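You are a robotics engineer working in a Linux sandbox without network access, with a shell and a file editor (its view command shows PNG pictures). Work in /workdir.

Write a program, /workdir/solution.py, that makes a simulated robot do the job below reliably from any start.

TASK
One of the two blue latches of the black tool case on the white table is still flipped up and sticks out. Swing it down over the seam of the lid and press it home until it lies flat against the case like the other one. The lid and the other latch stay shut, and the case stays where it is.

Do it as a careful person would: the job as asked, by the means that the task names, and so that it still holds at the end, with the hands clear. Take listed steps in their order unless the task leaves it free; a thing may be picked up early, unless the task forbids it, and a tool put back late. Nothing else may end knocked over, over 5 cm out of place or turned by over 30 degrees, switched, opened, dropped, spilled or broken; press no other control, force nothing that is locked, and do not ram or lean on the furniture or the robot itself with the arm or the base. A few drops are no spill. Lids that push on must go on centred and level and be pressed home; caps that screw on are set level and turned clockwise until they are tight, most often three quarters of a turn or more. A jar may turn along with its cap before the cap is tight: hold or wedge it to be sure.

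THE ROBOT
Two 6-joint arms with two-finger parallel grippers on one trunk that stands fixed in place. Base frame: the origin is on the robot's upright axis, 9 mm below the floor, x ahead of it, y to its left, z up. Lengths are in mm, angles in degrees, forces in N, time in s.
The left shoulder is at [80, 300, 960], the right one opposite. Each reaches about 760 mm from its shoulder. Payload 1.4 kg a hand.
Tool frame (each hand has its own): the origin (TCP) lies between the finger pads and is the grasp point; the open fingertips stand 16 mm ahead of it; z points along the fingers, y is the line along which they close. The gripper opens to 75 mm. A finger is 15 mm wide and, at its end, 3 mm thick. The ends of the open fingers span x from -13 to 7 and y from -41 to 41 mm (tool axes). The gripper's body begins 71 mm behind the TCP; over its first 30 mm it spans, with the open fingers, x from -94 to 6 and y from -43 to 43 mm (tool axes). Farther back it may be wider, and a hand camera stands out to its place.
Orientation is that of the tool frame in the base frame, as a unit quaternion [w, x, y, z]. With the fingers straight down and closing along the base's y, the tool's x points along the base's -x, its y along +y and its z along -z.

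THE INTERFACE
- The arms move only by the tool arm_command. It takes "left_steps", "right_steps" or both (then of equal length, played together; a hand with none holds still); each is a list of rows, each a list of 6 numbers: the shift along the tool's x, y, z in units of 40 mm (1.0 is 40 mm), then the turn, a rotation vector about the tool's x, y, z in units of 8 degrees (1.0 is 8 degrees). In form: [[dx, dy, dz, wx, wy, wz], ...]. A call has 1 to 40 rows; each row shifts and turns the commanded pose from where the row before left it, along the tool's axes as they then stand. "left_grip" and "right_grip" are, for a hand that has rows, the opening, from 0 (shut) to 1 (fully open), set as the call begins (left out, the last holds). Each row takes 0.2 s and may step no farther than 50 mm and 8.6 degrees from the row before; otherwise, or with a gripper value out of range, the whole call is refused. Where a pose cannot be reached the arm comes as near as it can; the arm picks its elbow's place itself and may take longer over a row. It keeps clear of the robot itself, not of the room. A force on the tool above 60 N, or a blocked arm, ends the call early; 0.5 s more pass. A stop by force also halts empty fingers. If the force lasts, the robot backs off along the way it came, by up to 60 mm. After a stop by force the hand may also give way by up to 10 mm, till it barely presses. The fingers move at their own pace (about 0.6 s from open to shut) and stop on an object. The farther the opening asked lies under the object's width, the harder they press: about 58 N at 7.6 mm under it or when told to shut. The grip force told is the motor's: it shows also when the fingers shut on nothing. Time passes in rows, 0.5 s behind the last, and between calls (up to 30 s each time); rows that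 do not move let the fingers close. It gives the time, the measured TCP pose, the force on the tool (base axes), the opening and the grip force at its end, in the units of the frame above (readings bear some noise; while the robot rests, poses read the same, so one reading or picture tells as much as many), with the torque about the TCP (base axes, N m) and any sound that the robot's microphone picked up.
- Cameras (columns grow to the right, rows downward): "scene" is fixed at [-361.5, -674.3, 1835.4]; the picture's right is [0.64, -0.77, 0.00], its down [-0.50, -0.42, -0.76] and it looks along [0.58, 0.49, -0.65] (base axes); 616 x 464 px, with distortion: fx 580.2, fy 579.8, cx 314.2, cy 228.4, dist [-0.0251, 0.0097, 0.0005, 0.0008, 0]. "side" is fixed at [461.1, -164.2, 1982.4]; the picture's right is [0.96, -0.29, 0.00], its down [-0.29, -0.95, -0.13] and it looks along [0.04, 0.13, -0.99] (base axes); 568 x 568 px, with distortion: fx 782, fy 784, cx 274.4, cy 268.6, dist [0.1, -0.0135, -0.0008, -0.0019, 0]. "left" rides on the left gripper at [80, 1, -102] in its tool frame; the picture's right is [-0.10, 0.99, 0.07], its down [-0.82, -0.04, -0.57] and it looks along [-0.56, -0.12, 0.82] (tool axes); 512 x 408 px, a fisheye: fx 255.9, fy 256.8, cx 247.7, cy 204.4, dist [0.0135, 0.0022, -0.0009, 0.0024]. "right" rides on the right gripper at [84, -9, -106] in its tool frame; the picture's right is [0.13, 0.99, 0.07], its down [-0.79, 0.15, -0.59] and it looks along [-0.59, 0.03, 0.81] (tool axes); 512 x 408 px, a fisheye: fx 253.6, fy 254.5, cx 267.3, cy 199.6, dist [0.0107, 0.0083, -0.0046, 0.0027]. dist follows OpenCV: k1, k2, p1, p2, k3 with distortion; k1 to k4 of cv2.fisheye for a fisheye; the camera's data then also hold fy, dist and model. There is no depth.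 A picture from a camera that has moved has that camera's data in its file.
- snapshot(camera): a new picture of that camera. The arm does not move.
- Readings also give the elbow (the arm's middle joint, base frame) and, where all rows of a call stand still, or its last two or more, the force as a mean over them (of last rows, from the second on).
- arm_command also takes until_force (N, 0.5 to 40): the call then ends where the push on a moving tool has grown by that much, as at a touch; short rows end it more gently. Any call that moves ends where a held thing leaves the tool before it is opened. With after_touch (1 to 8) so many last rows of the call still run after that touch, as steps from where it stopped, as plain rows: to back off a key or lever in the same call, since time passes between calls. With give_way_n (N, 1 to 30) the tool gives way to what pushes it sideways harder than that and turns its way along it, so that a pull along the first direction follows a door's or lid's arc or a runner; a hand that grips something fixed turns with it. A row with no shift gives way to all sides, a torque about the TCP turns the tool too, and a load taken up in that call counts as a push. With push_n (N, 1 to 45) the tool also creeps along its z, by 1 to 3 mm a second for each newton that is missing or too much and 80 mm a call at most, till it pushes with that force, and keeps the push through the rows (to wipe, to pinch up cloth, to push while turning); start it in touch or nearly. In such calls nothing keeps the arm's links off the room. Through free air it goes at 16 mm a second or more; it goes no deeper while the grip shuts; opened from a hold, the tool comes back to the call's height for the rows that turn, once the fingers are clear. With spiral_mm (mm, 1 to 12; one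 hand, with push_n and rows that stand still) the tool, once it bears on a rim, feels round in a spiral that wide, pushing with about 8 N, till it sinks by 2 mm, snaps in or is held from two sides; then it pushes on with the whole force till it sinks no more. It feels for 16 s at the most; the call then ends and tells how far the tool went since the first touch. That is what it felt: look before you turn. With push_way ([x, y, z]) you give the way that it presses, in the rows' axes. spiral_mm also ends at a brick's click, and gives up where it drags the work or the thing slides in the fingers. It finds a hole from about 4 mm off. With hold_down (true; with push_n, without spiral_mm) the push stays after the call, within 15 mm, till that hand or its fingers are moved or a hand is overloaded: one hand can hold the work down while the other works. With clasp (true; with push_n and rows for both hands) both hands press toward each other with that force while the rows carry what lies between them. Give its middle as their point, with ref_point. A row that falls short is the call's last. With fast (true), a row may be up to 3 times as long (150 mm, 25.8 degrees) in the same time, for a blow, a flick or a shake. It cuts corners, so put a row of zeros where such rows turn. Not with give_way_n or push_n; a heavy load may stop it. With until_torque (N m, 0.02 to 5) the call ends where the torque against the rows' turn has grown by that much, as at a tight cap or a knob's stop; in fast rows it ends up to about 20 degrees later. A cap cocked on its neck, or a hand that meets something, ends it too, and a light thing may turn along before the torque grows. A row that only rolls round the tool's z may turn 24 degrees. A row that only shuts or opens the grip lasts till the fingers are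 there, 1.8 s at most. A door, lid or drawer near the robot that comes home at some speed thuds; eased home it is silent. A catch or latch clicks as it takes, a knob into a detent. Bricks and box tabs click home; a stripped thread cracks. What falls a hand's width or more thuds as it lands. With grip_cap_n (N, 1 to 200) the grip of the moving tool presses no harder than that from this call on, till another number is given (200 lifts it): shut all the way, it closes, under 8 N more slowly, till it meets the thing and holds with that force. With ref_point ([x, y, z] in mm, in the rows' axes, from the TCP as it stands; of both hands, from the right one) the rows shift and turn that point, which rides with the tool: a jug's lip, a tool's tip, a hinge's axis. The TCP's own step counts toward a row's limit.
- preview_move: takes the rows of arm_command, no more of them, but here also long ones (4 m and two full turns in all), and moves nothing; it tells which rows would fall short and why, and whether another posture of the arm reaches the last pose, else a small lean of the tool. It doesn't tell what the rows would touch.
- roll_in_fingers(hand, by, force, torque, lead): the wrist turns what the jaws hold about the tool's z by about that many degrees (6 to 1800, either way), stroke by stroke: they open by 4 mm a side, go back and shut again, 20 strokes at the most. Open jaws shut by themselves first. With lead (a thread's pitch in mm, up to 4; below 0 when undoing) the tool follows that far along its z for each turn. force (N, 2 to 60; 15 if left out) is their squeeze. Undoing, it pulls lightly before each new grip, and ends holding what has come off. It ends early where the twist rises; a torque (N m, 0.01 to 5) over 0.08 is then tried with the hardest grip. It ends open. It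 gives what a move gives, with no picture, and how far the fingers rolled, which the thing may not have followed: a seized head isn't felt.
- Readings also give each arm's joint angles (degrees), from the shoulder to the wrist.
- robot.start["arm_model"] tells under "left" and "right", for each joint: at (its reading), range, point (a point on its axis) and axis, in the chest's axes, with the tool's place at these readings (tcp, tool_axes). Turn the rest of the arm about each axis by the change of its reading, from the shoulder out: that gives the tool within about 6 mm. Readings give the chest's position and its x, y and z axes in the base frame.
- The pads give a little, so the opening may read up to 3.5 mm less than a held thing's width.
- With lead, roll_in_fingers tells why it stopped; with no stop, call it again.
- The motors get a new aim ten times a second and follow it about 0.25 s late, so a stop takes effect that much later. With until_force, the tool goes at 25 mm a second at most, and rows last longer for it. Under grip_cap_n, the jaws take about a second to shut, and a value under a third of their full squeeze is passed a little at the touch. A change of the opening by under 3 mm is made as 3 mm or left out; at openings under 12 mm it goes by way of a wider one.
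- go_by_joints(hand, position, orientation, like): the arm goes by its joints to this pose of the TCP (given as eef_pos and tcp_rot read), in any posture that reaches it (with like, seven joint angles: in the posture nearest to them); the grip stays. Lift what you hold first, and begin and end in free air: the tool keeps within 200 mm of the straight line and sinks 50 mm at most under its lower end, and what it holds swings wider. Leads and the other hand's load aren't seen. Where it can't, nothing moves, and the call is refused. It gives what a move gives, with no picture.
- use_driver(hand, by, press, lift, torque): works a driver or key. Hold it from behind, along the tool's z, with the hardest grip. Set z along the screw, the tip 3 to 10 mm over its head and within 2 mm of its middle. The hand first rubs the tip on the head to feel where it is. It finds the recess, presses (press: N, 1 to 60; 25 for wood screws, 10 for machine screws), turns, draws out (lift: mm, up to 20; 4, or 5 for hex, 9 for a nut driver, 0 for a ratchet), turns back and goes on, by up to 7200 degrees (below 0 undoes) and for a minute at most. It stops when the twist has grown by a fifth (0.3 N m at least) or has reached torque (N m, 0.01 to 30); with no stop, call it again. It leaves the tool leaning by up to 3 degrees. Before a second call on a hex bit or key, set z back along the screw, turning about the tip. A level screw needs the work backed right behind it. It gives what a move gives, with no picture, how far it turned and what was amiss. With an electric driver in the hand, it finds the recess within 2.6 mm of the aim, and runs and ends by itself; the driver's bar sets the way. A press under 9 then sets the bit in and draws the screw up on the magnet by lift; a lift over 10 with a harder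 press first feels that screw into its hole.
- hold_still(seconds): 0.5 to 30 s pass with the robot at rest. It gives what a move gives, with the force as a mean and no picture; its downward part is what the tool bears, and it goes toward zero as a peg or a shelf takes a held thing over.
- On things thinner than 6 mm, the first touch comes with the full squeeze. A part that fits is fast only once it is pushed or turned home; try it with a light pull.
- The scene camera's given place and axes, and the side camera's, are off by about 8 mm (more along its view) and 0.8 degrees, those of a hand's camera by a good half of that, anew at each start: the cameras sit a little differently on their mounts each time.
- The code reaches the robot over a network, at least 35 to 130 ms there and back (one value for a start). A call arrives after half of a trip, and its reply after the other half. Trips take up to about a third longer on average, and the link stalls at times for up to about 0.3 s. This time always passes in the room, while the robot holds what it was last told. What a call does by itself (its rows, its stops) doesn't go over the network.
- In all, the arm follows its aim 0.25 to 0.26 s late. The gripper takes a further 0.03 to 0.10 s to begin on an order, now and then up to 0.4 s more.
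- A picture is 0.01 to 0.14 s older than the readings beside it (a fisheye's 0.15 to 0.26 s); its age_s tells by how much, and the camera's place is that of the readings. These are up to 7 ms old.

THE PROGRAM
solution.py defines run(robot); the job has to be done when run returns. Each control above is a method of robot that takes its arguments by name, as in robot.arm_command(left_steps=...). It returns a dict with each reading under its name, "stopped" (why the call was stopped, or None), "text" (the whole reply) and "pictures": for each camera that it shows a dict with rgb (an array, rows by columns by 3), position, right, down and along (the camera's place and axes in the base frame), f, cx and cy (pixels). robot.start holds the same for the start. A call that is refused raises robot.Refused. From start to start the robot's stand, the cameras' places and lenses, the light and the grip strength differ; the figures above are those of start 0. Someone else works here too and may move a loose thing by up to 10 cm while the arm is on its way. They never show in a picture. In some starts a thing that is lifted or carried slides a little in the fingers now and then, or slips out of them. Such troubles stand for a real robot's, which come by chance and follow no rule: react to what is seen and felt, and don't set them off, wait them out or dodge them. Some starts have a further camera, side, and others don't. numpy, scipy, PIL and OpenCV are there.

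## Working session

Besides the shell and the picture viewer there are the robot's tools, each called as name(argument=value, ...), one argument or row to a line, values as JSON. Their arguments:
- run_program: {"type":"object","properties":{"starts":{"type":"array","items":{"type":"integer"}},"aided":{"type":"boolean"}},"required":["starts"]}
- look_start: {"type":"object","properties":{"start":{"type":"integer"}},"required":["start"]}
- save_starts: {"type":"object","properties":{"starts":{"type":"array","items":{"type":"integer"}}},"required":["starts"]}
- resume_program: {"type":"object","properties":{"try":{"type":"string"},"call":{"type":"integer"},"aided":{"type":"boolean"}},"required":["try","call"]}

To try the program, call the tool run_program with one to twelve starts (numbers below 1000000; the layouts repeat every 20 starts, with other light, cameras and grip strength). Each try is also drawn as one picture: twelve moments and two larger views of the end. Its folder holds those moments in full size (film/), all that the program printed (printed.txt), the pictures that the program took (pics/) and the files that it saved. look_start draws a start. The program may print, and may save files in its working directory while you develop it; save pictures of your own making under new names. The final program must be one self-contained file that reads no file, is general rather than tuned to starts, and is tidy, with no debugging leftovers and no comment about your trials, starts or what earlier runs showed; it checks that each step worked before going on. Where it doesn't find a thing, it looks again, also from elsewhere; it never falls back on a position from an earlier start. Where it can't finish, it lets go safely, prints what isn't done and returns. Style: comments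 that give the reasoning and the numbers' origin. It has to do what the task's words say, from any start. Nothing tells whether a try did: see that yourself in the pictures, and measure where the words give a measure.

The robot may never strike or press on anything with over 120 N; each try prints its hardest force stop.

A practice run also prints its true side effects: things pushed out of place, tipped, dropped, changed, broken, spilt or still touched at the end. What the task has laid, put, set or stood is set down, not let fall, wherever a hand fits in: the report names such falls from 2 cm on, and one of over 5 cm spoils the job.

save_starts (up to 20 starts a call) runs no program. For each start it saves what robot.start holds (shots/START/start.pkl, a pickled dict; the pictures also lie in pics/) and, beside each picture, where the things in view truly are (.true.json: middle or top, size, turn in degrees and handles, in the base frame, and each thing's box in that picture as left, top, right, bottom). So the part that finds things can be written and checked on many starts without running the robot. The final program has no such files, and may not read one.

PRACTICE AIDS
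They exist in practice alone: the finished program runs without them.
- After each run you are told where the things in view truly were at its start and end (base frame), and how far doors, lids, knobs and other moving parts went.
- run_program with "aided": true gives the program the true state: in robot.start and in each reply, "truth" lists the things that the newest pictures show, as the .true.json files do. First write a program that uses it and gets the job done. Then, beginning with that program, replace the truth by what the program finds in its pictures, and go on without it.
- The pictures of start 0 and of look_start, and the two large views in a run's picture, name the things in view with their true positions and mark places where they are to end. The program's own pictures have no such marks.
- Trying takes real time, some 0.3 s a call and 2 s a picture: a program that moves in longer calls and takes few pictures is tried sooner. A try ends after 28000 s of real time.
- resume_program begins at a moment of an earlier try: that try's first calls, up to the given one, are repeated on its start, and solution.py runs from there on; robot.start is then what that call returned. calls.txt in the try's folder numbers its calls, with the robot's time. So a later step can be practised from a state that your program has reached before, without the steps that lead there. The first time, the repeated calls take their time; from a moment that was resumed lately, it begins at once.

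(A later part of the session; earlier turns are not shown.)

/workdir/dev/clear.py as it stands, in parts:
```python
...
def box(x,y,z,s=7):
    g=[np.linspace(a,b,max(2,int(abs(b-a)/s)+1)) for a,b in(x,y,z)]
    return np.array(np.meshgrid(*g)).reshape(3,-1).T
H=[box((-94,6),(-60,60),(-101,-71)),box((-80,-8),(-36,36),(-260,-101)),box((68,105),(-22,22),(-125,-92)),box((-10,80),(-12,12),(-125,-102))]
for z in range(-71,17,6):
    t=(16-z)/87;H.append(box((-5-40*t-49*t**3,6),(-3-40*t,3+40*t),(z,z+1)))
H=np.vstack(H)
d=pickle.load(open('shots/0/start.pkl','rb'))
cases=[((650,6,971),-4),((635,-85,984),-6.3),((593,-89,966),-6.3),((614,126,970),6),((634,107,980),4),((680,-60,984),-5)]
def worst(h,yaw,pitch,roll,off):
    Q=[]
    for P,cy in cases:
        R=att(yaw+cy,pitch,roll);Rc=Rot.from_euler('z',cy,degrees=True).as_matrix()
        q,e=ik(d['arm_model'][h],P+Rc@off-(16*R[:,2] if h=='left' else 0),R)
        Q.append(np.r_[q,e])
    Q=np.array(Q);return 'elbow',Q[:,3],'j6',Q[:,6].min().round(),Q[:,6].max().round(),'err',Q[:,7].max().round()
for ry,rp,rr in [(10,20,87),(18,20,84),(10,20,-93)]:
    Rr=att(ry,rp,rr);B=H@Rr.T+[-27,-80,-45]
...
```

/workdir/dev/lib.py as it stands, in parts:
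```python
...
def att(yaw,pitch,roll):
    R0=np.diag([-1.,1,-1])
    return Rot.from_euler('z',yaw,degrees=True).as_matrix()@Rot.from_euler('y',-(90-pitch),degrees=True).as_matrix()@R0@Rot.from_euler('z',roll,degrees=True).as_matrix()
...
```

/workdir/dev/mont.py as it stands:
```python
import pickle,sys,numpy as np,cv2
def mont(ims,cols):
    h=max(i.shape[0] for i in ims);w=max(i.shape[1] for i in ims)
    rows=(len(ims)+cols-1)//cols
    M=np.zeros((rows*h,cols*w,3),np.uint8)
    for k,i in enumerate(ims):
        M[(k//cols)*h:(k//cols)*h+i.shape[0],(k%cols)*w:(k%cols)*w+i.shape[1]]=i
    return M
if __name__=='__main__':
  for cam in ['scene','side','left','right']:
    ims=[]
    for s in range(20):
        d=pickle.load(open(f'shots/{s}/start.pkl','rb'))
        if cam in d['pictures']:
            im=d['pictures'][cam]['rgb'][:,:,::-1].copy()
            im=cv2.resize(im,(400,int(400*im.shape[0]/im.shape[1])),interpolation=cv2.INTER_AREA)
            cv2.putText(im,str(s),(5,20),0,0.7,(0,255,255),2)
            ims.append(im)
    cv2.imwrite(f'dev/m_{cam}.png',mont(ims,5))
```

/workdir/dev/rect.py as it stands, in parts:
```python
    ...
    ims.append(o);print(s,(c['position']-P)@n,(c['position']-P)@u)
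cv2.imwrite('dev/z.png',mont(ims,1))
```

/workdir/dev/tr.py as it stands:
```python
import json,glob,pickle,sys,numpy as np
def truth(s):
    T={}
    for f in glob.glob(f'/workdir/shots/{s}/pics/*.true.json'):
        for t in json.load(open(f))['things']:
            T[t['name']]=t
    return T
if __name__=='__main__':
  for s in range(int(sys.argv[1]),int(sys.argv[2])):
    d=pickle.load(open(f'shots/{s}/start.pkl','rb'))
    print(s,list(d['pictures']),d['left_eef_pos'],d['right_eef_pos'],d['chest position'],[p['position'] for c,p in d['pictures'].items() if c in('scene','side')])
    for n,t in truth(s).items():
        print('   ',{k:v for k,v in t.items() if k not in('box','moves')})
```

```bash
cd /workdir; python3 - <<'E'
s=open('dev/clear.py').read()
s=s.replace("box((-94,6),(-60,60),(-101,-71)),box((-80,-8),(-36,36),(-260,-101)),box((68,105),(-22,22),(-125,-92)),box((-10,80),(-12,12),(-125,-102))","box((-94,6),(-43,43),(-101,-71)),box((-76,-12),(-32,32),(-260,-101)),box((72,104),(-15,15),(-128,-97)),box((-10,80),(-6,6),(-125,-105))").replace("(-3-40*t,3+40*t)","(-3-25*t,3+25*t)").replace("cases=[","cases=[").replace(",((680,-60,984),-5)","")
s=s[:s.index('for ry,rp,rr in')]
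open('dev/clear.py','w').write(s)
E
cat > dev/clear2.py <<'E'
import sys; sys.path.insert(0,'dev')
from clear import *
def ratt(yaw,pitch,sg):
    z=att(yaw,pitch,0)[:,2];y=np.cross(z,[0,sg,0]);y/=np.linalg.norm(y);return np.c_[np.cross(y,z),y,z]
rights=[(ry,24,sg,ug) for sg in(1,-1) for ug in(-80,-95) for ry in (15,22,29)]
trees=[]
for ry,rp,sg,ug in rights:
    B=H@ratt(ry,rp,sg).T+[-27,ug,-45];trees.append(cKDTree(B))
    print((ry,rp,sg,ug),'low',B[:,2].min().round()+75,'front',-B[B[:,1]<-120,0].max().round())
for ly in(-20,-30,-38):
  for lp in(30,38):
    for lr in(-105,-90,-60,-30,0,30,60,90,110):
        R=att(ly,lp,lr);A=(H-[0,0,16])@R.T+[-7,-5,-45]
        w=worst('left',ly,lp,lr,[-7,-5,-45])
        print((ly,lp,lr),'gap',np.array([t.query(A)[0].min() for t in trees]),'low',(A[A[:,0]<-60,2].min()+75).round(),'front',-A[A[:,1]>30,0].max().round(),'elbow',w[1].min().round(),w[3:])
E
python3 dev/clear2.py | sed 's/np.float64//g'
```

```text
(15, 24, 1, -80) low 11.0 front 41.0
(22, 24, 1, -80) low 6.0 front 34.0
(29, 24, 1, -80) low 2.0 front 27.0
(15, 24, 1, -95) low 11.0 front 31.0
(22, 24, 1, -95) low 6.0 front 28.0
(29, 24, 1, -95) low 2.0 front 25.0
(15, 24, -1, -80) low 19.0 front 84.0
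(22, 24, -1, -80) low 19.0 front 71.0
(29, 24, -1, -80) low 19.0 front 57.0
(15, 24, -1, -95) low 19.0 front 84.0
(22, 24, -1, -95) low 19.0 front 64.0
(29, 24, -1, -95) low 19.0 front 52.0
(-20, 30, -105) gap [2. 2. 2. 2. 1. 1. 1. 1. 1. 1. 1. 1.] low 16.0 front 25.0 elbow 74.0 ((104.0), (110.0), 'err', (0.0))
(-20, 30, -90) gap [1. 1. 1. 1. 0. 2. 0. 1. 0. 1. 1. 3.] low 36.0 front 24.0 elbow 70.0 ((89.0), (94.0), 'err', (0.0))
(-20, 30, -60) gap [ 1.  2.  4.  1.  3. 11.  1.  1.  1.  1.  2.  3.] low 30.0 front 18.0 elbow 62.0 ((60.0), (65.0), 'err', (0.0))
(-20, 30, -30) gap [15. 27. 36. 23. 33. 45.  2.  3. 15.  5. 17. 29.] low 2.0 front 21.0 elbow 54.0 ((31.0), (36.0), 'err', (0.0))
(-20, 30, 0) gap [11. 21. 32. 14. 28. 42.  2.  1. 11.  1. 13. 24.] low -4.0 front 19.0 elbow 49.0 ((2.0), (7.0), 'err', (0.0))
(-20, 30, 30) gap [ 4. 14. 22. 10. 19. 29.  1.  1.  2.  1.  2.  2.] low 2.0 front 48.0 elbow 49.0 ((-27.0), (-22.0), 'err', (0.0))
(-20, 30, 60) gap [1. 1. 2. 1. 1. 2. 1. 0. 1. 0. 1. 1.] low 30.0 front 53.0 elbow 54.0 ((-56.0), (-51.0), 'err', (0.0))
(-20, 30, 90) gap [1. 1. 3. 2. 1. 5. 0. 0. 0. 0. 1. 1.] low 36.0 front 56.0 elbow 62.0 ((-85.0), (-80.0), 'err', (0.0))
(-20, 30, 110) gap [1. 1. 2. 1. 0. 3. 1. 1. 1. 0. 0. 1.] low 11.0 front 44.0 elbow 68.0 ((-105.0), (-100.0), 'err', (0.0))
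(-20, 38, -105) gap [19. 15. 13. 16. 15. 14.  1.  1.  1.  1.  1.  1.] low 32.0 front 21.0 elbow 61.0 ((104.0), (110.0), 'err', (0.0))
(-20, 38, -90) gap [2. 1. 2. 1. 1. 1. 1. 1. 1. 1. 1. 1.] low 49.0 front 14.0 elbow 56.0 ((89.0), (95.0), 'err', (0.0))
(-20, 38, -60) gap [1. 1. 1. 1. 1. 1. 1. 1. 2. 0. 1. 3.] low 48.0 front 2.0 elbow 42.0 ((60.0), (66.0), 'err', (0.0))
(-20, 38, -30) gap [ 4. 12. 27. 12. 26. 41.  2.  4. 13.  5. 15. 28.] low 23.0 front 7.0 elbow 19.0 ((31.0), (37.0), 'err', (0.0))
(-20, 38, 0) gap [15. 23. 33. 18. 29. 42.  1.  1. 10.  2. 13. 24.] low 18.0 front 2.0 elbow 14.0 ((2.0), (8.0), 'err', (5.0))
(-20, 38, 30) gap [11. 21. 30. 15. 26. 37.  1.  1.  2.  2.  1.  6.] low 23.0 front 39.0 elbow 14.0 ((-26.0), (-21.0), 'err', (5.0))
(-20, 38, 60) gap [ 2.  5.  7.  3.  7. 10.  1.  1.  0.  1.  1.  1.] low 48.0 front 42.0 elbow 25.0 ((-55.0), (-49.0), 'err', (0.0))
(-20, 38, 90) gap [1. 1. 1. 1. 1. 3. 0. 0. 1. 0. 0. 1.] low 45.0 front 46.0 elbow 45.0 ((-84.0), (-79.0), 'err', (0.0))
(-20, 38, 110) gap [1. 1. 2. 1. 2. 2. 0. 0. 0. 1. 1. 0.] low 26.0 front 30.0 elbow 54.0 ((-105.0), (-99.0), 'err', (0.0))
(-30, 30, -105) gap [1. 2. 2. 1. 2. 3. 1. 1. 3. 1. 3. 4.] low 16.0 front 14.0 elbow 70.0 ((98.0), (103.0), 'err', (0.0))
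(-30, 30, -90) gap [1. 1. 1. 1. 1. 4. 1. 2. 1. 1. 2. 5.] low 36.0 front 7.0 elbow 66.0 ((83.0), (88.0), 'err', (0.0))
(-30, 30, -60) gap [ 2.  5. 18.  3. 15. 28.  2.  2.  7.  5. 10. 20.] low 30.0 front 6.0 elbow 59.0 ((53.0), (58.0), 'err', (0.0))
(-30, 30, -30) gap [24. 35. 48. 33. 46. 60.  6. 17. 30. 18. 31. 43.] low 2.0 front 4.0 elbow 52.0 ((24.0), (29.0), 'err', (0.0))
(-30, 30, 0) gap [17. 31. 45. 28. 43. 57.  1. 12. 24. 13. 25. 37.] low -4.0 front 10.0 elbow 50.0 ((-4.0), (0.0), 'err', (0.0))
(-30, 30, 30) gap [10. 19. 28. 16. 26. 36.  1.  1.  2.  1.  3.  6.] low 2.0 front 34.0 elbow 54.0 ((-33.0), (-28.0), 'err', (0.0))
(-30, 30, 60) gap [1. 1. 2. 1. 2. 1. 1. 0. 1. 1. 1. 1.] low 30.0 front 39.0 elbow 60.0 ((-62.0), (-58.0), 'err', (0.0))
(-30, 30, 90) gap [1. 1. 1. 1. 3. 7. 0. 1. 1. 0. 1. 1.] low 36.0 front 33.0 elbow 68.0 ((-92.0), (-87.0), 'err', (0.0))
(-30, 30, 110) gap [1. 1. 2. 1. 1. 2. 0. 1. 1. 1. 1. 1.] low 11.0 front 24.0 elbow 73.0 ((-112.0), (-107.0), 'err', (0.0))
(-30, 38, -105) gap [13. 12.  9. 13. 12. 10.  1.  1.  2.  1.  2.  3.] low 32.0 front 6.0 elbow 57.0 ((96.0), (102.0), 'err', (0.0))
(-30, 38, -90) gap [1. 2. 1. 1. 1. 3. 1. 1. 2. 1. 3. 3.] low 50.0 front -4.0 elbow 51.0 ((81.0), (87.0), 'err', (0.0))
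(-30, 38, -60) gap [ 2.  2.  5.  1.  2. 14.  1.  2.  7.  5.  9. 20.] low 48.0 front -8.0 elbow 36.0 ((52.0), (58.0), 'err', (0.0))
(-30, 38, -30) gap [19. 34. 50. 33. 48. 62.  4. 15. 27. 16. 29. 41.] low 23.0 front -8.0 elbow 14.0 ((23.0), (29.0), 'err', (2.0))
(-30, 38, 0) gap [19. 31. 45. 29. 43. 57.  2. 12. 23. 13. 25. 36.] low 18.0 front -5.0 elbow 14.0 ((-5.0), (0.0), 'err', (4.0))
(-30, 38, 30) gap [17. 27. 36. 24. 35. 44.  2.  3.  4.  2.  5. 11.] low 23.0 front 30.0 elbow 14.0 ((-34.0), (-28.0), 'err', (0.0))
(-30, 38, 60) gap [3. 5. 5. 3. 6. 8. 0. 1. 1. 1. 0. 1.] low 48.0 front 35.0 elbow 39.0 ((-63.0), (-57.0), 'err', (0.0))
(-30, 38, 90) gap [1. 1. 2. 1. 1. 7. 0. 1. 1. 1. 0. 1.] low 45.0 front 24.0 elbow 53.0 ((-92.0), (-87.0), 'err', (0.0))
(-30, 38, 110) gap [1. 2. 3. 2. 2. 3. 0. 1. 1. 1. 1. 1.] low 26.0 front 11.0 elbow 61.0 ((-113.0), (-107.0), 'err', (0.0))
(-38, 30, -105) gap [ 1.  3.  2.  3.  3. 13.  2.  3.  7.  5.  9. 19.] low 24.0 front -3.0 elbow 65.0 ((92.0), (98.0), 'err', (0.0))
(-38, 30, -90) gap [ 1.  1.  3.  2.  3. 14.  0.  3. 10. 10. 12. 23.] low 36.0 front -8.0 elbow 61.0 ((77.0), (83.0), 'err', (0.0))
(-38, 30, -60) gap [ 6. 18. 32. 18. 30. 43.  9. 17. 26. 20. 31. 40.] low 30.0 front -4.0 elbow 53.0 ((48.0), (53.0), 'err', (0.0))
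(-38, 30, -30) gap [34. 47. 61. 44. 59. 73. 16. 28. 41. 28. 41. 54.] low 2.0 front -9.0 elbow 48.0 ((19.0), (24.0), 'err', (0.0))
(-38, 30, 0) gap [30. 44. 58. 41. 56. 70. 10. 22. 33. 21. 33. 44.] low -4.0 front 3.0 elbow 48.0 ((-10.0), (-5.0), 'err', (0.0))
(-38, 30, 30) gap [17. 26. 35. 25. 34. 43.  2.  1.  3.  2.  4.  8.] low 2.0 front 26.0 elbow 54.0 ((-38.0), (-34.0), 'err', (0.0))
(-38, 30, 60) gap [ 2.  2.  4.  1.  2. 14.  1.  1.  0.  1.  1.  2.] low 34.0 front 31.0 elbow 62.0 ((-68.0), (-63.0), 'err', (0.0))
(-38, 30, 90) gap [ 1.  1.  8.  2.  6. 19.  0.  1.  2.  1.  1.  1.] low 36.0 front 14.0 elbow 71.0 ((-97.0), (-92.0), 'err', (0.0))
(-38, 30, 110) gap [ 1.  2.  4.  1.  4. 14.  1.  1.  1.  2.  1.  3.] low 11.0 front 8.0 elbow 75.0 ((-118.0), (-113.0), 'err', (0.0))
(-38, 38, -105) gap [12. 10.  7. 12. 10. 10.  2.  3.  2.  3.  3. 12.] low 39.0 front -10.0 elbow 50.0 ((89.0), (96.0), 'err', (0.0))
(-38, 38, -90) gap [ 1.  1.  3.  2.  2. 10.  1.  2.  4.  4.  6. 16.] low 50.0 front -18.0 elbow 42.0 ((75.0), (81.0), 'err', (0.0))
(-38, 38, -60) gap [ 2.  8. 20.  9. 20. 34.  9. 15. 26. 20. 30. 39.] low 48.0 front -17.0 elbow 17.0 ((45.0), (52.0), 'err', (0.0))
(-38, 38, -30) gap [36. 51. 61. 49. 60. 73. 13. 26. 38. 26. 39. 51.] low 23.0 front -20.0 elbow 14.0 ((17.0), (23.0), 'err', (6.0))
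(-38, 38, 0) gap [30. 44. 58. 41. 56. 69. 10. 21. 33. 22. 33. 44.] low 18.0 front -11.0 elbow 14.0 ((-11.0), (-6.0), 'err', (6.0))
(-38, 38, 30) gap [25. 34. 42. 32. 42. 50.  1.  2.  7.  3.  8. 15.] low 23.0 front 24.0 elbow 19.0 ((-40.0), (-34.0), 'err', (0.0))
(-38, 38, 60) gap [ 2.  3.  4.  2.  5. 10.  1.  1.  1.  1.  1.  2.] low 52.0 front 28.0 elbow 43.0 ((-69.0), (-63.0), 'err', (0.0))
(-38, 38, 90) gap [ 1.  2.  8.  2.  5. 19.  0.  0.  1.  1.  1.  1.] low 45.0 front 6.0 elbow 56.0 ((-99.0), (-93.0), 'err', (0.0))
(-38, 38, 110) gap [ 1.  1.  2.  1.  2. 10.  1.  1.  0.  1.  1.  2.] low 26.0 front -4.0 elbow 63.0 ((-118.0), (-113.0), 'err', (4.0))
```

```bash
cd /workdir; cat > dev/clear3.py <<'E'
import sys; sys.path.insert(0,'dev')
from clear import *
def ratt(yaw,pitch,sg):
    z=att(yaw,pitch,0)[:,2];y=np.cross(z,[0,sg,0]);y/=np.linalg.norm(y);return np.c_[np.cross(y,z),y,z]
def dbox(A,lo,hi): return np.linalg.norm(np.maximum(0,np.maximum(np.array(lo)-A,A-np.array(hi))),axis=1).min()
far=H[:,2]<-40
rights=[(ry,rp,sg,ug) for sg in(1,-1) for ug in(-88,) for ry in (15,22,30) for rp in(24,30,36,42)]
RR=[]
for ry,rp,sg,ug in rights:
    B=(H@ratt(ry,rp,sg).T+[-25,ug,-45])[far]
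    RR.append((cKDTree(B),B[:,2].min()+75,min(dbox(B,(-33,-186,-51),(3,-140,-39)),dbox(B,(-16,-265,-53),(3,-215,2)),dbox(B,(3,-305,-75),(300,65,14)))))
out=[]
for ly in(-20,-28,-36,-44):
  for lp in(24,28,32,36):
    for lr in(-90,-75,-60,-45,-30,0,30,45,60,90):
        R=att(ly,lp,lr);A=((H-[0,0,16])@R.T+[-7,-6,-45])[far]
        low=A[:,2].min()+75;cs=dbox(A,(3,-305,-75),(300,65,14))
        if min(low,cs)<15: continue
        w=worst('left',ly,lp,lr,[-7,-5,-45])
        if w[1].min()<42: continue
        for r,(t,l2,c2) in zip(rights,RR):
            if min(l2,c2)<14: continue
            g=t.query(A,distance_upper_bound=70)[0].min()
            out.append((min(g*.7,low,cs,l2,c2),r,(ly,lp,lr),np.array([g,low,cs,l2,c2,w[1].min()])))
out.sort(key=lambda o:-o[0])
for o in out[:40]: print(round(o[0]),*o[1:])
E
python3 dev/clear3.py
```

```text
19 (15, 42, 1, -88) (-28, 24, -75) [26. 26. 26. 34. 22. 72.]
19 (30, 36, -1, -88) (-28, 32, -45) [28. 19. 20. 37. 35. 51.]
18 (30, 30, -1, -88) (-28, 32, -45) [26. 19. 20. 28. 36. 51.]
18 (30, 24, -1, -88) (-28, 32, -45) [26. 19. 20. 19. 37. 51.]
17 (22, 42, 1, -88) (-20, 24, -75) [27. 26. 34. 28. 17. 75.]
17 (22, 42, 1, -88) (-28, 24, -75) [33. 26. 26. 28. 17. 72.]
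17 (22, 42, 1, -88) (-28, 28, -75) [25. 33. 23. 28. 17. 67.]
17 (22, 42, 1, -88) (-28, 28, -60) [29. 26. 25. 28. 17. 63.]
17 (22, 42, 1, -88) (-28, 32, -60) [26. 35. 21. 28. 17. 55.]
17 (22, 42, 1, -88) (-28, 36, -60) [27. 44. 18. 28. 17. 45.]
17 (15, 42, 1, -88) (-36, 24, -75) [30. 26. 17. 34. 22. 68.]
17 (22, 42, 1, -88) (-36, 24, -75) [36. 26. 17. 28. 17. 68.]
17 (22, 42, 1, -88) (-28, 24, -60) [32. 17. 28. 28. 17. 70.]
17 (30, 42, -1, -88) (-28, 24, -60) [25. 17. 28. 42. 34. 70.]
17 (15, 30, 1, -88) (-36, 24, -60) [26. 17. 19. 18. 20. 65.]
17 (15, 36, 1, -88) (-36, 24, -60) [35. 17. 19. 26. 21. 65.]
17 (15, 42, 1, -88) (-36, 24, -60) [31. 17. 19. 34. 22. 65.]
17 (22, 42, 1, -88) (-36, 24, -60) [44. 17. 19. 28. 17. 65.]
17 (22, 36, -1, -88) (-36, 24, -60) [26. 17. 19. 37. 44. 65.]
17 (22, 42, -1, -88) (-36, 24, -60) [29. 17. 19. 42. 42. 65.]
17 (30, 24, -1, -88) (-36, 24, -60) [30. 17. 19. 19. 37. 65.]
17 (30, 30, -1, -88) (-36, 24, -60) [32. 17. 19. 28. 36. 65.]
17 (30, 36, -1, -88) (-36, 24, -60) [35. 17. 19. 37. 35. 65.]
17 (30, 42, -1, -88) (-36, 24, -60) [38. 17. 19. 42. 34. 65.]
16 (30, 42, -1, -88) (-28, 32, -45) [23. 19. 20. 42. 34. 51.]
16 (30, 42, -1, -88) (-36, 24, -75) [23. 26. 17. 42. 34. 68.]
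16 (15, 30, 1, -88) (-28, 24, -60) [23. 17. 28. 18. 20. 70.]
16 (22, 36, 1, -88) (-20, 24, -60) [23. 17. 34. 20. 16. 72.]
16 (22, 36, 1, -88) (-20, 28, -60) [23. 26. 30. 20. 16. 66.]
16 (22, 36, 1, -88) (-28, 24, -60) [36. 17. 28. 20. 16. 70.]
16 (22, 36, 1, -88) (-28, 28, -60) [31. 26. 25. 20. 16. 63.]
16 (22, 36, 1, -88) (-28, 32, -45) [27. 19. 20. 20. 16. 51.]
16 (22, 36, 1, -88) (-36, 24, -75) [27. 26. 17. 20. 16. 68.]
16 (22, 36, 1, -88) (-36, 24, -60) [46. 17. 19. 20. 16. 65.]
16 (22, 30, -1, -88) (-36, 24, -60) [23. 17. 19. 28. 43. 65.]
16 (15, 36, 1, -88) (-36, 28, -60) [29. 26. 16. 26. 21. 58.]
16 (15, 42, 1, -88) (-36, 28, -60) [28. 26. 16. 34. 22. 58.]
16 (22, 36, 1, -88) (-36, 28, -60) [39. 26. 16. 20. 16. 58.]
16 (22, 42, 1, -88) (-36, 28, -60) [40. 26. 16. 28. 17. 58.]
16 (22, 42, -1, -88) (-36, 28, -60) [25. 26. 16. 42. 42. 58.]
```

save_starts(
  starts=[20,21,22,23,24,25,26,27,28,29,30,31,32,33,34,35,36,37,38,39],
)

```text
shots/20: start.pkl, pics/000_scene.true.json, pics/000_right.true.json, pics/000_left.true.json, pics/000_side.true.json
shots/21: start.pkl, pics/000_scene.true.json, pics/000_right.true.json, pics/000_left.true.json, pics/000_side.true.json
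shots/22: start.pkl, pics/000_scene.true.json, pics/000_right.true.json, pics/000_left.true.json, pics/000_side.true.json
shots/23: start.pkl, pics/000_scene.true.json, pics/000_right.true.json, pics/000_left.true.json, pics/000_side.true.json
shots/24: start.pkl, pics/000_scene.true.json, pics/000_right.true.json, pics/000_left.true.json, pics/000_side.true.json
shots/25: start.pkl, pics/000_scene.true.json, pics/000_right.true.json, pics/000_left.true.json, pics/000_side.true.json
shots/26: start.pkl, pics/000_scene.true.json, pics/000_right.true.json, pics/000_left.true.json, pics/000_side.true.json
shots/27: start.pkl, pics/000_scene.true.json, pics/000_right.true.json, pics/000_left.true.json, pics/000_side.true.json
shots/28: start.pkl, pics/000_scene.true.json, pics/000_right.true.json, pics/000_left.true.json, pics/000_side.true.json
shots/29: start.pkl, pics/000_scene.true.json, pics/000_right.true.json, pics/000_left.true.json, pics/000_side.true.json
shots/30: start.pkl, pics/000_scene.true.json, pics/000_right.true.json, pics/000_left.true.json, pics/000_side.true.json
shots/31: start.pkl, pics/000_scene.true.json, pics/000_right.true.json, pics/000_left.true.json, pics/000_side.true.json
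shots/32: start.pkl, pics/000_scene.true.json, pics/000_right.true.json, pics/000_left.true.json, pics/000_side.true.json
shots/33: start.pkl, pics/000_scene.true.json, pics/000_right.true.json, pics/000_left.true.json, pics/000_side.true.json
shots/34: start.pkl, pics/000_scene.true.json, pics/000_right.true.json, pics/000_left.true.json, pics/000_side.true.json
shots/35: start.pkl, pics/000_scene.true.json, pics/000_right.true.json, pics/000_left.true.json, pics/000_side.true.json
shots/36: start.pkl, pics/000_scene.true.json, pics/000_right.true.json, pics/000_left.true.json, pics/000_side.true.json
shots/37: start.pkl, pics/000_scene.true.json, pics/000_right.true.json, pics/000_left.true.json, pics/000_side.true.json
shots/38: start.pkl, pics/000_scene.true.json, pics/000_right.true.json, pics/000_left.true.json, pics/000_side.true.json
shots/39: start.pkl, pics/000_scene.true.json, pics/000_right.true.json, pics/000_left.true.json, pics/000_side.true.json
```

save_starts(
  starts=[40,41,42,43,44,45,46,47,48,49,50,51,52,53,54,55,56,57,58,59],
)

```text
shots/40: start.pkl, pics/000_scene.true.json, pics/000_right.true.json, pics/000_left.true.json, pics/000_side.true.json
shots/41: start.pkl, pics/000_scene.true.json, pics/000_right.true.json, pics/000_left.true.json, pics/000_side.true.json
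shots/42: start.pkl, pics/000_scene.true.json, pics/000_right.true.json, pics/000_left.true.json, pics/000_side.true.json
shots/43: start.pkl, pics/000_scene.true.json, pics/000_right.true.json, pics/000_left.true.json, pics/000_side.true.json
shots/44: start.pkl, pics/000_scene.true.json, pics/000_right.true.json, pics/000_left.true.json, pics/000_side.true.json
shots/45: start.pkl, pics/000_scene.true.json, pics/000_right.true.json, pics/000_left.true.json, pics/000_side.true.json
shots/46: start.pkl, pics/000_scene.true.json, pics/000_right.true.json, pics/000_left.true.json, pics/000_side.true.json
shots/47: start.pkl, pics/000_scene.true.json, pics/000_right.true.json, pics/000_left.true.json, pics/000_side.true.json
shots/48: start.pkl, pics/000_scene.true.json, pics/000_right.true.json, pics/000_left.true.json, pics/000_side.true.json
shots/49: start.pkl, pics/000_scene.true.json, pics/000_right.true.json, pics/000_left.true.json, pics/000_side.true.json
shots/50: start.pkl, pics/000_scene.true.json, pics/000_right.true.json, pics/000_left.true.json, pics/000_side.true.json
shots/51: start.pkl, pics/000_scene.true.json, pics/000_right.true.json, pics/000_left.true.json, pics/000_side.true.json
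shots/52: start.pkl, pics/000_scene.true.json, pics/000_right.true.json, pics/000_left.true.json, pics/000_side.true.json
shots/53: start.pkl, pics/000_scene.true.json, pics/000_right.true.json, pics/000_left.true.json, pics/000_side.true.json
shots/54: start.pkl, pics/000_scene.true.json, pics/000_right.true.json, pics/000_left.true.json, pics/000_side.true.json
shots/55: start.pkl, pics/000_scene.true.json, pics/000_right.true.json, pics/000_left.true.json, pics/000_side.true.json
shots/56: start.pkl, pics/000_scene.true.json, pics/000_right.true.json, pics/000_left.true.json, pics/000_side.true.json
shots/57: start.pkl, pics/000_scene.true.json, pics/000_right.true.json, pics/000_left.true.json, pics/000_side.true.json
shots/58: start.pkl, pics/000_scene.true.json, pics/000_right.true.json, pics/000_left.true.json, pics/000_side.true.json
shots/59: start.pkl, pics/000_scene.true.json, pics/000_right.true.json, pics/000_left.true.json, pics/000_side.true.json
```

```bash
cd /workdir; python3 - <<'E'
import sys;sys.path.insert(0,'dev')
from tr import *
from mont import mont
import cv2
ims=[]
for s in range(20,60):
    d=pickle.load(open(f'shots/{s}/start.pkl','rb'));T=truth(s)
    print(s,'side' in d['pictures'],np.round(d['left_eef_pos']),np.round(d['right_eef_pos']),[(n[10:],t.get('pivot'),t.get('now'),t.get('axis',[0])[0]) for n,t in T.items()])
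    im=cv2.resize(d['pictures']['scene']['rgb'][:,:,::-1],(250,188),interpolation=cv2.INTER_AREA);cv2.putText(im,str(s),(5,20),0,0.7,(0,255,255),2);ims.append(im)
cv2.imwrite('dev/z.png',mont(ims,8))
E
```

```text
20 True [ 305.  301. 1033.] [ 236. -462. 1034.] [('left latch', [635.0, -85.0, 984.0], 80.0, 0.11), ('right latch', [607.0, -323.0, 984.0], -0.0, 0.11)]
21 True [299. 246. 884.] [ 307. -299.  884.] [('left latch', [634.0, 107.0, 980.0], 80.0, -0.07), ('right latch', [652.0, -132.0, 980.0], -0.0, -0.07)]
22 True [ 237.  464. 1035.] [ 306. -298.  884.] [('left latch', [625.0, 79.0, 983.0], 80.0, -0.05), ('right latch', [638.0, -160.0, 983.0], -0.0, -0.05)]
23 True [ 308.  301. 1033.] [ 238. -462. 1034.] [('left latch', [593.0, -89.0, 966.0], 80.0, 0.11), ('right latch', [566.0, -327.0, 966.0], -0.0, 0.11)]
24 True [ 303.  300. 1033.] [ 237. -463. 1034.] [('left latch', [623.0, 17.0, 968.0], 80.0, 0.06)]
25 True [ 237.  463. 1034.] [ 306. -302.  884.] [('left latch', [623.0, 57.0, 968.0], 80.0, -0.09), ('right latch', [645.0, -182.0, 968.0], -0.0, -0.09)]
26 True [ 306.  300. 1033.] [ 236. -463. 1034.] [('left latch', [624.0, 26.0, 974.0], 80.0, 0.06)]
27 True [ 238.  463. 1034.] [ 292. -377.  884.] [('left latch', [599.0, 38.0, 976.0], 80.0, -0.03), ('right latch', [605.0, -202.0, 976.0], -0.0, -0.03)]
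28 True [ 238.  464. 1034.] [ 306. -302.  884.] [('left latch', [614.0, 126.0, 970.0], 80.0, -0.1), ('right latch', [639.0, -113.0, 970.0], -0.0, -0.1)]
29 True [305. 298. 884.] [ 301. -246.  885.] [('left latch', [646.0, 2.0, 966.0], 80.0, 0.1), ('right latch', [621.0, -236.0, 966.0], -0.0, 0.1)]
30 True [ 306.  300. 1033.] [ 238. -461. 1034.] [('left latch', [611.0, -6.0, 971.0], 80.0, 0.07), ('right latch', [595.0, -245.0, 971.0], -0.0, 0.07)]
31 True [304. 300. 888.] [ 307. -301.  884.] [('left latch', [642.0, 62.0, 979.0], 80.0, -0.01), ('right latch', [644.0, -178.0, 979.0], -0.0, -0.01)]
32 True [307. 298. 886.] [ 308. -300.  885.] [('left latch', [650.0, 6.0, 971.0], 80.0, 0.07), ('right latch', [632.0, -233.0, 971.0], -0.0, 0.07)]
33 True [ 306.  298. 1033.] [ 237. -462. 1034.] [('left latch', [593.0, 51.0, 978.0], 80.0, 0.02)]
34 True [306. 299. 885.] [ 300. -246.  884.] [('left latch', [615.0, -12.0, 965.0], 80.0, 0.04), ('right latch', [606.0, -252.0, 965.0], -0.0, 0.04)]
35 True [306. 298. 884.] [ 303. -302.  884.] [('left latch', [630.0, 61.0, 969.0], 80.0, -0.02), ('right latch', [634.0, -179.0, 969.0], -0.0, -0.02)]
36 True [307. 302. 889.] [ 306. -247.  887.] [('left latch', [626.0, -16.0, 966.0], 80.0, 0.08), ('right latch', [607.0, -255.0, 966.0], -0.0, 0.08)]
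37 True [305. 300. 884.] [ 292. -377.  884.] [('left latch', [609.0, 37.0, 968.0], 80.0, 0.02), ('right latch', [604.0, -203.0, 968.0], -0.0, 0.02)]
38 True [ 305.  297. 1033.] [ 236. -462. 1034.] [('left latch', [604.0, 6.0, 978.0], 80.0, 0.04), ('right latch', [594.0, -234.0, 978.0], -0.0, 0.04)]
39 True [ 306.  300. 1034.] [ 237. -463. 1035.] [('left latch', [606.0, -7.0, 975.0], 80.0, 0.06), ('right latch', [593.0, -246.0, 975.0], -0.0, 0.06)]
40 True [ 305.  299. 1033.] [ 236. -462. 1034.] [('left latch', [635.0, -85.0, 984.0], 80.0, 0.11), ('right latch', [607.0, -323.0, 984.0], -0.0, 0.11)]
41 True [299. 244. 885.] [ 307. -299.  884.] [('left latch', [634.0, 107.0, 980.0], 80.0, -0.07), ('right latch', [652.0, -132.0, 980.0], -0.0, -0.07)]
42 True [ 237.  464. 1035.] [ 306. -302.  884.] [('left latch', [625.0, 79.0, 983.0], 80.0, -0.05), ('right latch', [638.0, -160.0, 983.0], -0.0, -0.05)]
43 True [ 308.  302. 1034.] [ 237. -464. 1035.] [('left latch', [593.0, -89.0, 966.0], 80.0, 0.11), ('right latch', [566.0, -327.0, 966.0], -0.0, 0.11)]
44 True [ 303.  300. 1032.] [ 237. -463. 1034.] [('left latch', [623.0, 17.0, 968.0], 80.0, 0.06)]
45 True [ 237.  462. 1035.] [ 306. -302.  884.] [('left latch', [623.0, 57.0, 968.0], 80.0, -0.09), ('right latch', [645.0, -182.0, 968.0], -0.0, -0.09)]
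46 True [ 306.  300. 1033.] [ 236. -463. 1034.] [('left latch', [624.0, 26.0, 974.0], 80.0, 0.06)]
47 True [ 238.  461. 1034.] [ 292. -376.  884.] [('left latch', [599.0, 38.0, 976.0], 80.0, -0.03), ('right latch', [605.0, -202.0, 976.0], -0.0, -0.03)]
48 True [ 239.  462. 1034.] [ 306. -299.  884.] [('left latch', [614.0, 126.0, 970.0], 80.0, -0.1), ('right latch', [639.0, -113.0, 970.0], -0.0, -0.1)]
49 True [305. 302. 884.] [ 301. -245.  885.] [('left latch', [646.0, 2.0, 966.0], 80.0, 0.1), ('right latch', [621.0, -236.0, 966.0], -0.0, 0.1)]
50 True [ 306.  300. 1033.] [ 237. -462. 1034.] [('left latch', [611.0, -6.0, 971.0], 80.0, 0.07), ('right latch', [595.0, -245.0, 971.0], -0.0, 0.07)]
51 True [302. 300. 887.] [ 306. -298.  885.] [('left latch', [642.0, 62.0, 979.0], 80.0, -0.01), ('right latch', [644.0, -178.0, 979.0], -0.0, -0.01)]
52 True [307. 298. 886.] [ 308. -300.  885.] [('left latch', [650.0, 6.0, 971.0], 80.0, 0.07), ('right latch', [632.0, -233.0, 971.0], -0.0, 0.07)]
53 True [ 305.  301. 1033.] [ 237. -462. 1034.] [('left latch', [593.0, 51.0, 978.0], 80.0, 0.02)]
54 True [306. 301. 885.] [ 300. -244.  884.] [('left latch', [615.0, -12.0, 965.0], 80.0, 0.04), ('right latch', [606.0, -252.0, 965.0], -0.0, 0.04)]
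55 True [307. 300. 885.] [ 303. -299.  885.] [('left latch', [630.0, 61.0, 969.0], 80.0, -0.02), ('right latch', [634.0, -179.0, 969.0], -0.0, -0.02)]
56 True [306. 300. 890.] [ 306. -247.  887.] [('left latch', [626.0, -16.0, 966.0], 80.0, 0.08), ('right latch', [607.0, -255.0, 966.0], -0.0, 0.08)]
57 True [305. 300. 885.] [ 292. -377.  884.] [('left latch', [609.0, 37.0, 968.0], 80.0, 0.02), ('right latch', [604.0, -203.0, 968.0], -0.0, 0.02)]
58 True [ 306.  301. 1033.] [ 236. -462. 1034.] [('left latch', [604.0, 6.0, 978.0], 80.0, 0.04), ('right latch', [594.0, -234.0, 978.0], -0.0, 0.04)]
59 True [ 306.  302. 1034.] [ 236. -462. 1034.] [('left latch', [606.0, -7.0, 975.0], 80.0, 0.06), ('right latch', [593.0, -246.0, 975.0], -0.0, 0.06)]
```

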